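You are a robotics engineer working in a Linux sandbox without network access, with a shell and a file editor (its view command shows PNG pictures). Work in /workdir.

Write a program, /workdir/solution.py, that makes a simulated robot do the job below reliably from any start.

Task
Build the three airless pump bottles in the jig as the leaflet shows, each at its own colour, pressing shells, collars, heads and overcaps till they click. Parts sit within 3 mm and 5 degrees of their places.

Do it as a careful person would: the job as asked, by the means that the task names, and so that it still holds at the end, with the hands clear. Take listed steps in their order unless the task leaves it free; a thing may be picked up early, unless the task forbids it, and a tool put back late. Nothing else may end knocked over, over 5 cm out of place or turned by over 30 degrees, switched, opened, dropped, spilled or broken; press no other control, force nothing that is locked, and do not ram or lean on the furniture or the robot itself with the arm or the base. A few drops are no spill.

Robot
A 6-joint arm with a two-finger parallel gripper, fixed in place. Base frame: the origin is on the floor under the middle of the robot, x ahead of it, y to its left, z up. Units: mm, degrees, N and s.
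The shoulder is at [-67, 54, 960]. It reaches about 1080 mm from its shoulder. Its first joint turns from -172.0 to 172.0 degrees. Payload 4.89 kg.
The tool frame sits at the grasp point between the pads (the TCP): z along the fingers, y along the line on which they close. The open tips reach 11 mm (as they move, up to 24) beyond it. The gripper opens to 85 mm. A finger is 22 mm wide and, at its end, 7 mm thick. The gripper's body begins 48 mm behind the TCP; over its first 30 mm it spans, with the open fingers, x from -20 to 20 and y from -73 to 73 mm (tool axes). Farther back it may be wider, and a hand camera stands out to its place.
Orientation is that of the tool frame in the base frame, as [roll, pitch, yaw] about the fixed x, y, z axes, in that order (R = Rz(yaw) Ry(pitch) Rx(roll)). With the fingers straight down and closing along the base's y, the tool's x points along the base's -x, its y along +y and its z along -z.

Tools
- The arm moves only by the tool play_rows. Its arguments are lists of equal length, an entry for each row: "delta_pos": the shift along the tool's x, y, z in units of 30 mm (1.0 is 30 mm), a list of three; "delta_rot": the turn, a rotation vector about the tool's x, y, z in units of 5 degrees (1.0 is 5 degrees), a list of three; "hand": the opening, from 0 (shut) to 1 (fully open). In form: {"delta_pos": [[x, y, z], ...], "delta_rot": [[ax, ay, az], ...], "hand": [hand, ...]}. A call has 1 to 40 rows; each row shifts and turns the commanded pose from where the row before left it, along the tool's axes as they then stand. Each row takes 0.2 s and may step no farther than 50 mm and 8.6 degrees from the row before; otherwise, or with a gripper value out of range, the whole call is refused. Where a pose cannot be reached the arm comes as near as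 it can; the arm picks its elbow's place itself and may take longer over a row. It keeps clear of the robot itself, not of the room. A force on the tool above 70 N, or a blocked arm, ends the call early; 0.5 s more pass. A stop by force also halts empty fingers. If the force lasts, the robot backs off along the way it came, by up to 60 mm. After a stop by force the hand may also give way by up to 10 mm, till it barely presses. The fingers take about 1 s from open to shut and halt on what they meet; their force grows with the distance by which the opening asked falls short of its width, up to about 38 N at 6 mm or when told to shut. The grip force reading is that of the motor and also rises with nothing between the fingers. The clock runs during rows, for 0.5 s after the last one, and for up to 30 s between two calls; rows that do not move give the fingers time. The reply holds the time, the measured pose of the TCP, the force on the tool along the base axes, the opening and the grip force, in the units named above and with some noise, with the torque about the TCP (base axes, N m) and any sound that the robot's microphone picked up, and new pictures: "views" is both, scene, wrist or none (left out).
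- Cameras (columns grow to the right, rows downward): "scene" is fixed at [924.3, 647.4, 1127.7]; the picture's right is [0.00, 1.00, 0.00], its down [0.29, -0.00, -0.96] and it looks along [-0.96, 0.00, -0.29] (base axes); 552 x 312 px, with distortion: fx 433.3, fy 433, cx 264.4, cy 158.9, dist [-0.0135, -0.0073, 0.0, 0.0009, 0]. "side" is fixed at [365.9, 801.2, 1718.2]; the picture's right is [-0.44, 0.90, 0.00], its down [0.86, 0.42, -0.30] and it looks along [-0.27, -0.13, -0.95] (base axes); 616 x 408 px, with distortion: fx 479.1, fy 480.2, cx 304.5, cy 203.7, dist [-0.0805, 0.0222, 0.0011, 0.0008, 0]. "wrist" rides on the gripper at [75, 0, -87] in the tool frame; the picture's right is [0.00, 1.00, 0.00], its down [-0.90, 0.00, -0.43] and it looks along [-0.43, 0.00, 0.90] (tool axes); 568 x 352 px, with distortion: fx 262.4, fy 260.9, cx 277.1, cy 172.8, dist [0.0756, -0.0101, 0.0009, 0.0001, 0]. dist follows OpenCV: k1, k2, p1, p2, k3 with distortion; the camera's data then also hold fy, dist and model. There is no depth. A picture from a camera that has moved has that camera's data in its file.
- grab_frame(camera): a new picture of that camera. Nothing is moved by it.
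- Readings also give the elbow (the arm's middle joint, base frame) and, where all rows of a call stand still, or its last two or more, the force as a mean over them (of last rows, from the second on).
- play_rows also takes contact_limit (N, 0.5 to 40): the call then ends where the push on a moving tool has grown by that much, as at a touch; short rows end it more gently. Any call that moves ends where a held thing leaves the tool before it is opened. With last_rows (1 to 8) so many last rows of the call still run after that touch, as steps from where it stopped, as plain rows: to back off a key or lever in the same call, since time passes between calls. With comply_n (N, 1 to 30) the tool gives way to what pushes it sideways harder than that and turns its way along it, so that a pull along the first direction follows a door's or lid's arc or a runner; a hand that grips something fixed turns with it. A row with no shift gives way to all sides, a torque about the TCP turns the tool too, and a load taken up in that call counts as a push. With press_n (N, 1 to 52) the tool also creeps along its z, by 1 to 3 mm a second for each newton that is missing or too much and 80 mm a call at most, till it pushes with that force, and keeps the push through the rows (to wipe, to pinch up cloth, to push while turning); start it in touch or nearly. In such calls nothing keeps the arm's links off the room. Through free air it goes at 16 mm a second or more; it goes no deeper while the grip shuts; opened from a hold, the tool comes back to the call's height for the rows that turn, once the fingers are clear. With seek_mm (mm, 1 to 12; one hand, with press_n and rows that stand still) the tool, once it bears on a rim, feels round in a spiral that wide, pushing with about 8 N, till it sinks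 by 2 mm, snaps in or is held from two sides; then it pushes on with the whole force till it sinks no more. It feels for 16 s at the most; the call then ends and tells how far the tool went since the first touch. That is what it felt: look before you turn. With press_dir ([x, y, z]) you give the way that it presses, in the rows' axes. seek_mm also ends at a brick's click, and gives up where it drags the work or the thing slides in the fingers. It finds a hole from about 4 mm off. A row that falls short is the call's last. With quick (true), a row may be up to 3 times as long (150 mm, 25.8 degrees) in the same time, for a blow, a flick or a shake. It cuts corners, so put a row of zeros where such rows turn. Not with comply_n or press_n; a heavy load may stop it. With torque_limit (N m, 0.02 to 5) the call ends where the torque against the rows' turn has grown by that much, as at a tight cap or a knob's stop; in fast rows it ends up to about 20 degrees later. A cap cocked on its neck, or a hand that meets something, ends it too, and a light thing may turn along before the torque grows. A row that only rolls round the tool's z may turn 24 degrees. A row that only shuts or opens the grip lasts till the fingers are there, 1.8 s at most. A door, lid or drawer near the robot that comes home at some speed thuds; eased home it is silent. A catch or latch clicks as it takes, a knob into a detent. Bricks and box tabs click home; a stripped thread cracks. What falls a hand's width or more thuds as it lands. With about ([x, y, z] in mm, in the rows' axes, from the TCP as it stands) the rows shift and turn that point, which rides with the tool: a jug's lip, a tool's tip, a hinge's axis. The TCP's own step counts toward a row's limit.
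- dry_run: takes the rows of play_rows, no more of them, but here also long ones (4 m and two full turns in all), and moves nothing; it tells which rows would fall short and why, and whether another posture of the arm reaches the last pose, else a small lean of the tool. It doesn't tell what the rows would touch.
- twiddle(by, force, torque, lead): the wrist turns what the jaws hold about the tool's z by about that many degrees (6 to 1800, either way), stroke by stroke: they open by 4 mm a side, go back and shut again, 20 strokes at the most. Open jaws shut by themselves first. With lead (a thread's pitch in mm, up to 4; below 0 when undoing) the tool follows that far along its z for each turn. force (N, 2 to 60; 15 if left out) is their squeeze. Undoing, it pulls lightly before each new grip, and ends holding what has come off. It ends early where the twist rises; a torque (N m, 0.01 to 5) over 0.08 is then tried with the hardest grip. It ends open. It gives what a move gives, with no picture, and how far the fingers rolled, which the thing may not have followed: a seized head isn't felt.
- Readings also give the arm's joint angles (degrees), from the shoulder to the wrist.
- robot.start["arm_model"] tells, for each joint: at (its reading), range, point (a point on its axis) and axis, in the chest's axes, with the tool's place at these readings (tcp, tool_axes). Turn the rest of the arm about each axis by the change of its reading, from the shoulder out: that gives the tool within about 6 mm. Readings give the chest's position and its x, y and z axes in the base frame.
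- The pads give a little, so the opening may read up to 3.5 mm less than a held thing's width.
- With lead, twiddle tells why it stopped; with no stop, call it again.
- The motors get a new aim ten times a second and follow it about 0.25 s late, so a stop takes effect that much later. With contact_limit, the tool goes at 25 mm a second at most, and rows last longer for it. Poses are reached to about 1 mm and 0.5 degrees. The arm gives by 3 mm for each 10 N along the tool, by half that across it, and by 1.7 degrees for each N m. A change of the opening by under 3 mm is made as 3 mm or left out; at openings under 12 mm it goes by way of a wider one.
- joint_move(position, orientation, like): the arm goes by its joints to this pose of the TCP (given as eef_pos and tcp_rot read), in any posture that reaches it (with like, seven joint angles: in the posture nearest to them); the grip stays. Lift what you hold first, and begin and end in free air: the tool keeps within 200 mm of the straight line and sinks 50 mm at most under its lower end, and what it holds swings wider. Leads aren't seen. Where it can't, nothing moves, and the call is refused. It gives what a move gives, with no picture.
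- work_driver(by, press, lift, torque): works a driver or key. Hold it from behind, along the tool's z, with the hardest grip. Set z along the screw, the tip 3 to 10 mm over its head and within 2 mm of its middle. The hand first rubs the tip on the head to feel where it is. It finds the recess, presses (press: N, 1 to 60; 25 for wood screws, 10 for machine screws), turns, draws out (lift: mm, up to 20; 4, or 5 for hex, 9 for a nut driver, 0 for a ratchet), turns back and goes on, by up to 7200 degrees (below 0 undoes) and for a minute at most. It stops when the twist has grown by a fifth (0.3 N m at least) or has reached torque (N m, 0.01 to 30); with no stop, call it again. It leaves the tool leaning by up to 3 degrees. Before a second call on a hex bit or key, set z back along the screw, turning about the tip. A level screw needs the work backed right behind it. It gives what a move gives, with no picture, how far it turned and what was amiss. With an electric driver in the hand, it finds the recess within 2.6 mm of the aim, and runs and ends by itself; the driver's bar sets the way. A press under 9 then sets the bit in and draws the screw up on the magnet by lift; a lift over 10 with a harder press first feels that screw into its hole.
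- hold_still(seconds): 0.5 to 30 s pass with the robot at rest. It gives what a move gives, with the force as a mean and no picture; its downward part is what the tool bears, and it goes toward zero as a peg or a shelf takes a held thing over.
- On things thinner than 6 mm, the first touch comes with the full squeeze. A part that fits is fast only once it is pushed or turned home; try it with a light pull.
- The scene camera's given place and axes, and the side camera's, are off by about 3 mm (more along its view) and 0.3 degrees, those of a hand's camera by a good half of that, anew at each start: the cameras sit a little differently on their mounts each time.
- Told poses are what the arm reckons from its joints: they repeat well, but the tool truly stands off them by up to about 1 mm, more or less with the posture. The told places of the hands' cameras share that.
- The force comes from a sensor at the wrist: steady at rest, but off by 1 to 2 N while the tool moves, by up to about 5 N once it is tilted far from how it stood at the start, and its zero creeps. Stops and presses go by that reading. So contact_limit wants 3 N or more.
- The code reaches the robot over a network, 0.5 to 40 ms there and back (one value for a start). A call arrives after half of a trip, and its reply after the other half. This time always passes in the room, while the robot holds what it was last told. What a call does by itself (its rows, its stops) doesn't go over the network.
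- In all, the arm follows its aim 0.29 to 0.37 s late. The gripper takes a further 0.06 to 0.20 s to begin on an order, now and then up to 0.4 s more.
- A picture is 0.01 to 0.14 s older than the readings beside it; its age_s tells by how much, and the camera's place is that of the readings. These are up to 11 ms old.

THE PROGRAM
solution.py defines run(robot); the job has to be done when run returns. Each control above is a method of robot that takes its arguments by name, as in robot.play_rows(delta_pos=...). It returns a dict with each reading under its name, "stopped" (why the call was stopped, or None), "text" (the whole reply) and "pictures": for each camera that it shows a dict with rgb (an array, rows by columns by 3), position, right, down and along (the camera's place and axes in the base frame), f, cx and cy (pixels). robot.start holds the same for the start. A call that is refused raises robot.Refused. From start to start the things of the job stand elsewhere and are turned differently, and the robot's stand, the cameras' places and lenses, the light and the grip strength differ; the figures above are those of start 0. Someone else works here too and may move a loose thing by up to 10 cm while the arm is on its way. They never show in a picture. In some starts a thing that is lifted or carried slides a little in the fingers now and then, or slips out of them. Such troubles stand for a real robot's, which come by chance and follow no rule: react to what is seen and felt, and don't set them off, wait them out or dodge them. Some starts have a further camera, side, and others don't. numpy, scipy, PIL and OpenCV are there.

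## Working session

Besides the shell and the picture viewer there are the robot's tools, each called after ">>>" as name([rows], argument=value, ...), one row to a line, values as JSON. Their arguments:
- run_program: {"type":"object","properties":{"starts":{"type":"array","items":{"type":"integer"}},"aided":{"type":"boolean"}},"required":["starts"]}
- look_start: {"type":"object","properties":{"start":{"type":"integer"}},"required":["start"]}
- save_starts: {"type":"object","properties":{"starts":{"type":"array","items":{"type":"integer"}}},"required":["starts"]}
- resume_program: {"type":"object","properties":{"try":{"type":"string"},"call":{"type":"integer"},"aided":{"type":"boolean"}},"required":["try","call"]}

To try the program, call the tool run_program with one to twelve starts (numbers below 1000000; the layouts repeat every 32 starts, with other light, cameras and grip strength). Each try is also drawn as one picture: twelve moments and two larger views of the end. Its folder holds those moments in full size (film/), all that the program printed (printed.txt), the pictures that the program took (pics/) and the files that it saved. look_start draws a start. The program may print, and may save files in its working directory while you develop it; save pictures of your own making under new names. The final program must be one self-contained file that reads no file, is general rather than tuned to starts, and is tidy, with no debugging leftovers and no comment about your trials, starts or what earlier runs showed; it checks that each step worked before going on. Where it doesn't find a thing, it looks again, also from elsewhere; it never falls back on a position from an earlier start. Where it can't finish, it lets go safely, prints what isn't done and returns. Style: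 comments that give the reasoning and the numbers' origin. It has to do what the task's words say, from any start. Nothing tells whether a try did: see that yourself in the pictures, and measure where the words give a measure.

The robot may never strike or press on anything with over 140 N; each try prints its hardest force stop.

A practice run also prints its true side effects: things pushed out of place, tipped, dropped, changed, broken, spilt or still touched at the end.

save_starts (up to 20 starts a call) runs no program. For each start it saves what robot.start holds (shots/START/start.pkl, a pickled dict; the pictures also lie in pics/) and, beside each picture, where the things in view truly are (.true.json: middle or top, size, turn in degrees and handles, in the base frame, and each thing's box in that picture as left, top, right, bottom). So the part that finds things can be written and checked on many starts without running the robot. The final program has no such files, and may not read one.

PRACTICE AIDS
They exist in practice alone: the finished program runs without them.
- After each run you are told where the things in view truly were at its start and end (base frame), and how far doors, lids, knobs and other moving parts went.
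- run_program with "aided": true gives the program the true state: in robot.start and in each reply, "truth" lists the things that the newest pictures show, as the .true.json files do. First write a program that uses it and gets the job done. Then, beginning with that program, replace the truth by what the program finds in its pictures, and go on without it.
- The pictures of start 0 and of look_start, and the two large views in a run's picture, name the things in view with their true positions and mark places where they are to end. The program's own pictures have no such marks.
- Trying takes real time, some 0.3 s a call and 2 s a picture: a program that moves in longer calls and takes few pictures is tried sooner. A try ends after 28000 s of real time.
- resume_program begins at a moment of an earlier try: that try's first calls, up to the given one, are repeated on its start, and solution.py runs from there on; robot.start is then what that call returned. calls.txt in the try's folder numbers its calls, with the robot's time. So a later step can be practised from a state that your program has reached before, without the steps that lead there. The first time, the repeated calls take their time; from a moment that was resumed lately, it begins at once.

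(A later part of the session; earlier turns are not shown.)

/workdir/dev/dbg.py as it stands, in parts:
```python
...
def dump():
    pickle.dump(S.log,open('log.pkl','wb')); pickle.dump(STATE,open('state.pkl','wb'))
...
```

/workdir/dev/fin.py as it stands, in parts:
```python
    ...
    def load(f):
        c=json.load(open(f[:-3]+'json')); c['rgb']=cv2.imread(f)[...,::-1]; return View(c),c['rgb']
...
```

View /workdir/runs/024_start20209/film.png

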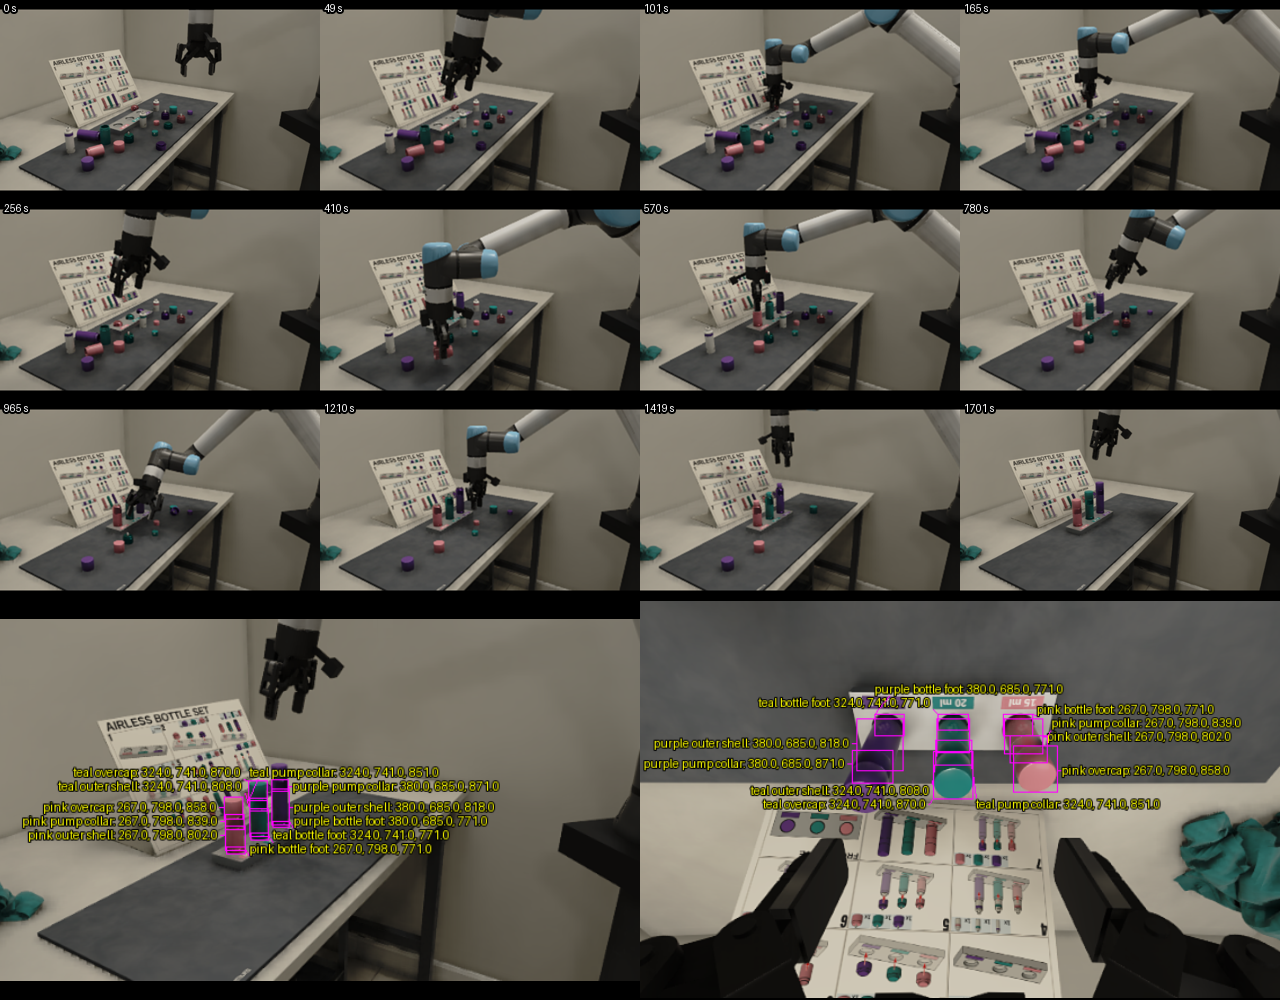

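```bash
cd /workdir/dev; cp ../v/a.png ../v/fin24.png; cat > surveys.py <<'E'
import glob,json,cv2,numpy as np,pickle
out=[]
for d in sorted(glob.glob('/workdir/runs/024_*')):
    ns=sorted(int(f.split('/')[-1][:-10]) for f in glob.glob(d+'/pics/*_wrist.png'))
    z=[json.load(open(d+'/pics/%03d_wrist.json'%n))['position'][2] for n in ns]
    found=[]; i=15
    while i<len(ns)-7:
        if all(zz>1020 for zz in z[i:i+8]) and max(np.diff(ns[i:i+8]))<=4:
            found.append(i); i+=9
        else: i+=1
    print(d[-10:],[(ns[i-3:i+1]) for i in found])
    out+=[(d,ns[i-3:i],ns[i:i+9]) for i in found]
pickle.dump(out,open('surv.pkl','wb')); print(len(out))
E
python3 surveys.py
```

```text
start20002 [[146, 160, 175, 179]]
start20037 [[268, 271, 281, 299]]
start20071 []
start20106 [[161, 178, 181, 184]]
start20141 [[183, 199, 213, 216], [674, 687, 690, 698]]
start20174 [[143, 155, 172, 175], [436, 438, 449, 465]]
start20209 [[135, 149, 163, 166], [272, 274, 282, 300], [501, 530, 533, 536], [553, 555, 557, 569], [586, 588, 590, 603], [703, 705, 713, 731], [1029, 1042, 1045, 1054]]
start20244 []
start20278 [[197, 212, 227, 230]]
start20312 []
start20347 [[146, 160, 172, 176]]
start20382 [[153, 167, 182, 185]]
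17
```

View /workdir/v/a.png

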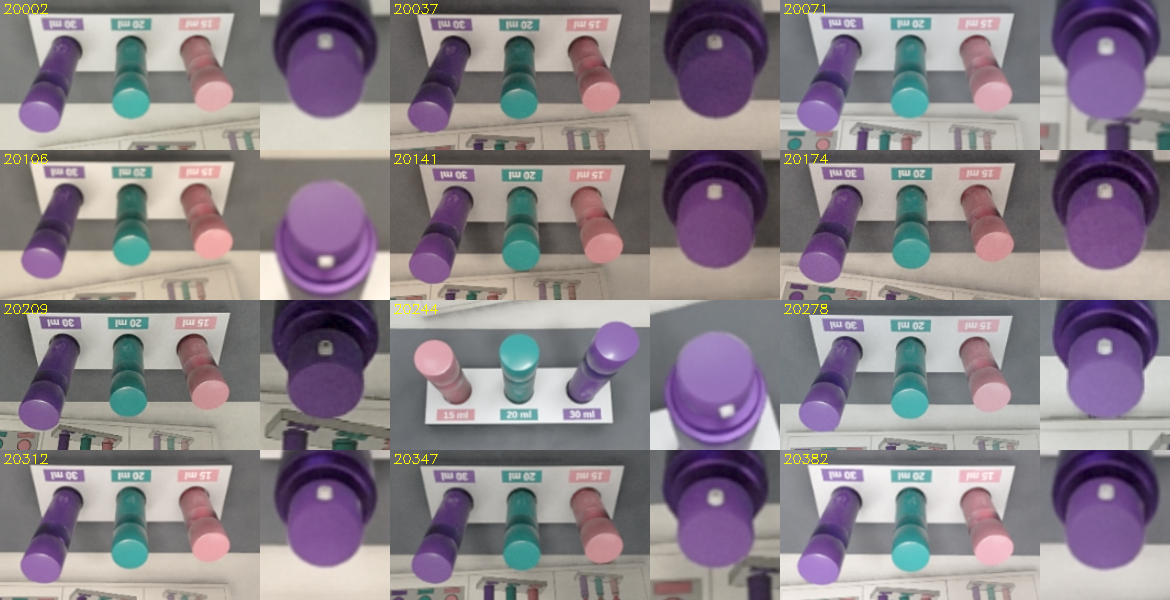

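```bash
cd /workdir/dev; cat > surv2.py <<'E'
import pickle,cv2,numpy as np
out=pickle.load(open('surv.pkl','rb'))
def tile(d,n):
    im=cv2.resize(cv2.imread(d+'/pics/%03d_wrist.png'%n),(355,220)); im=(255*(im/255.)**.8).astype(np.uint8)
    cv2.putText(im,'%s %d'%(d[-5:],n),(4,16),0,.55,(0,255,255),2); return im
A=[o for o in out if o[2][0]-o[1][-1]>5]; B=[o for o in out if o[2][0]-o[1][-1]<=5]
rows=[np.hstack([tile(d,n) for n in (b[1],b[2],s[2],s[3],s[5])]) for d,b,s in A]
cv2.imwrite('../v/a.png',np.vstack(rows[:4])); cv2.imwrite('../v/b.png',np.vstack(rows[4:]))
t=[tile(d,n) for d,b,s in B for n in (b[1],b[2])]; t+=[t[0]*0]*(-len(t)%4)
cv2.imwrite('../v/c.png',np.vstack([np.hstack(t[k:k+4]) for k in range(0,len(t),4)]))
print(len(A),len(B))
E
python3 surv2.py
```

```text
8 9
```

View /workdir/v/a.png

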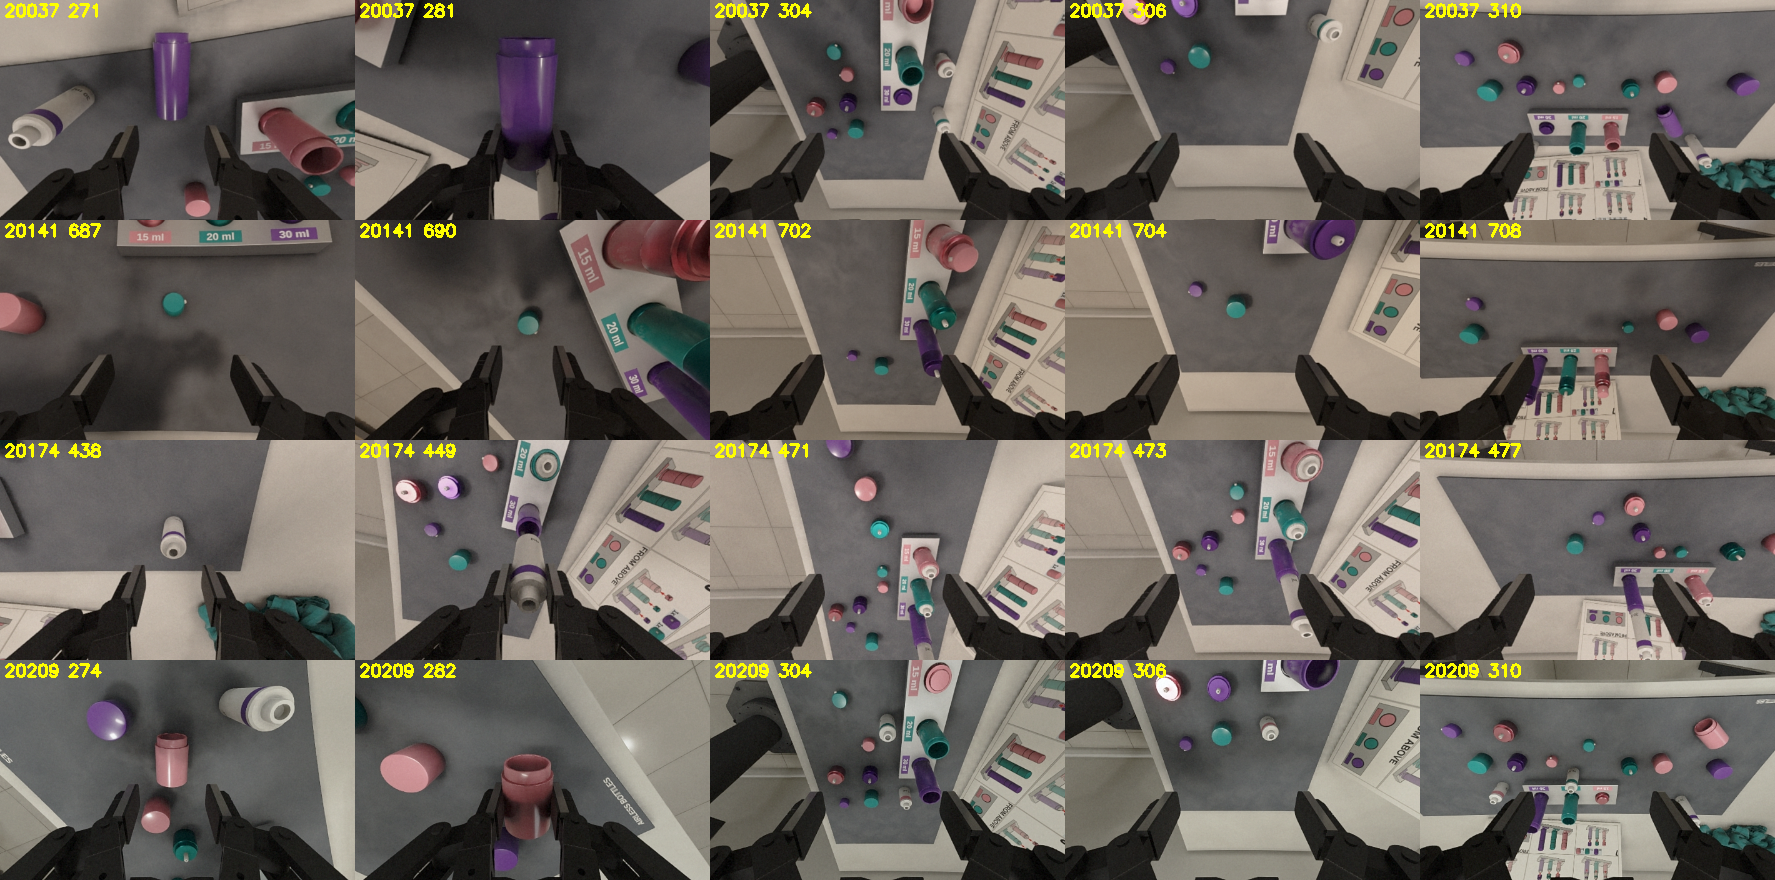

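View /workdir/v/b.png

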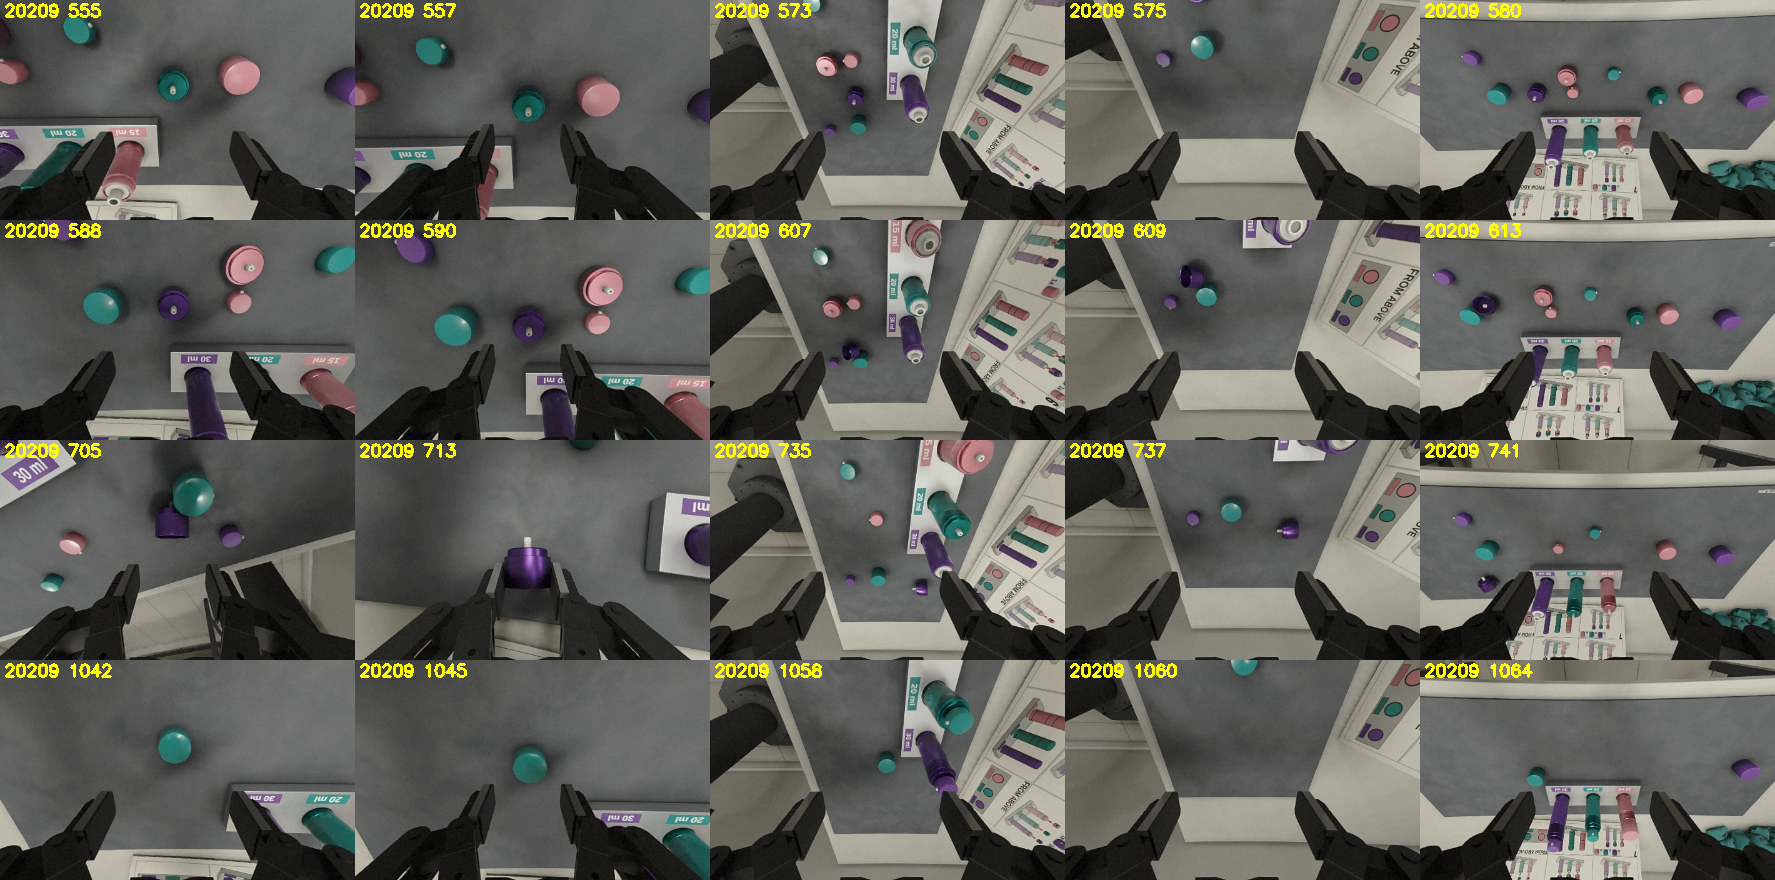

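View /workdir/v/c.png

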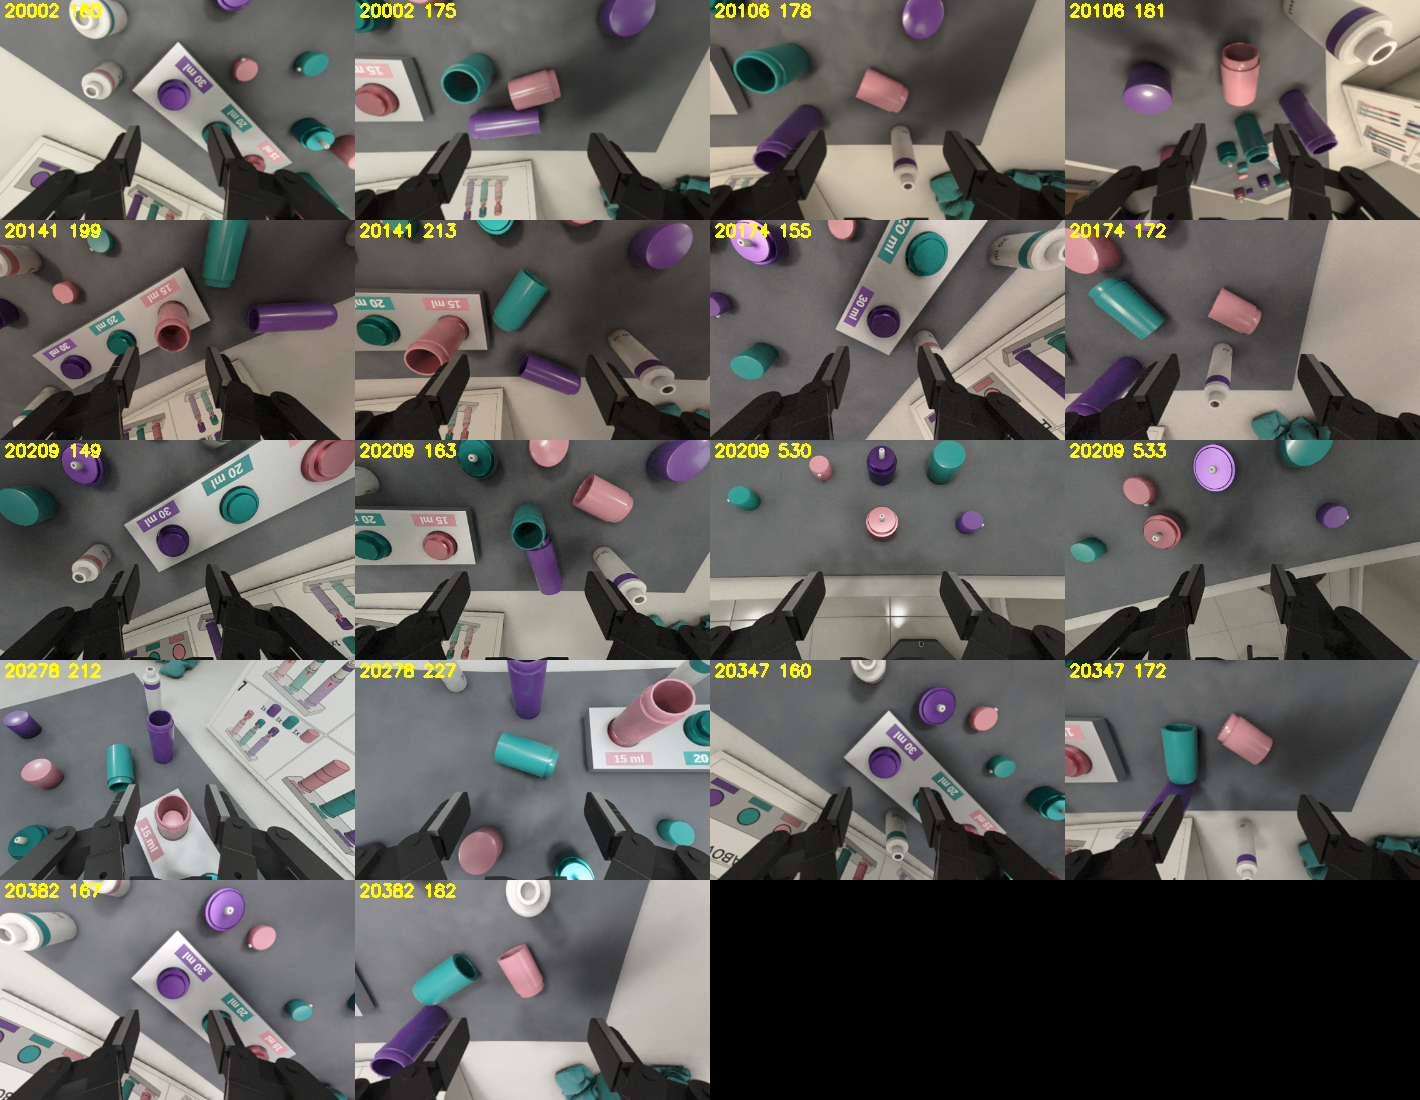

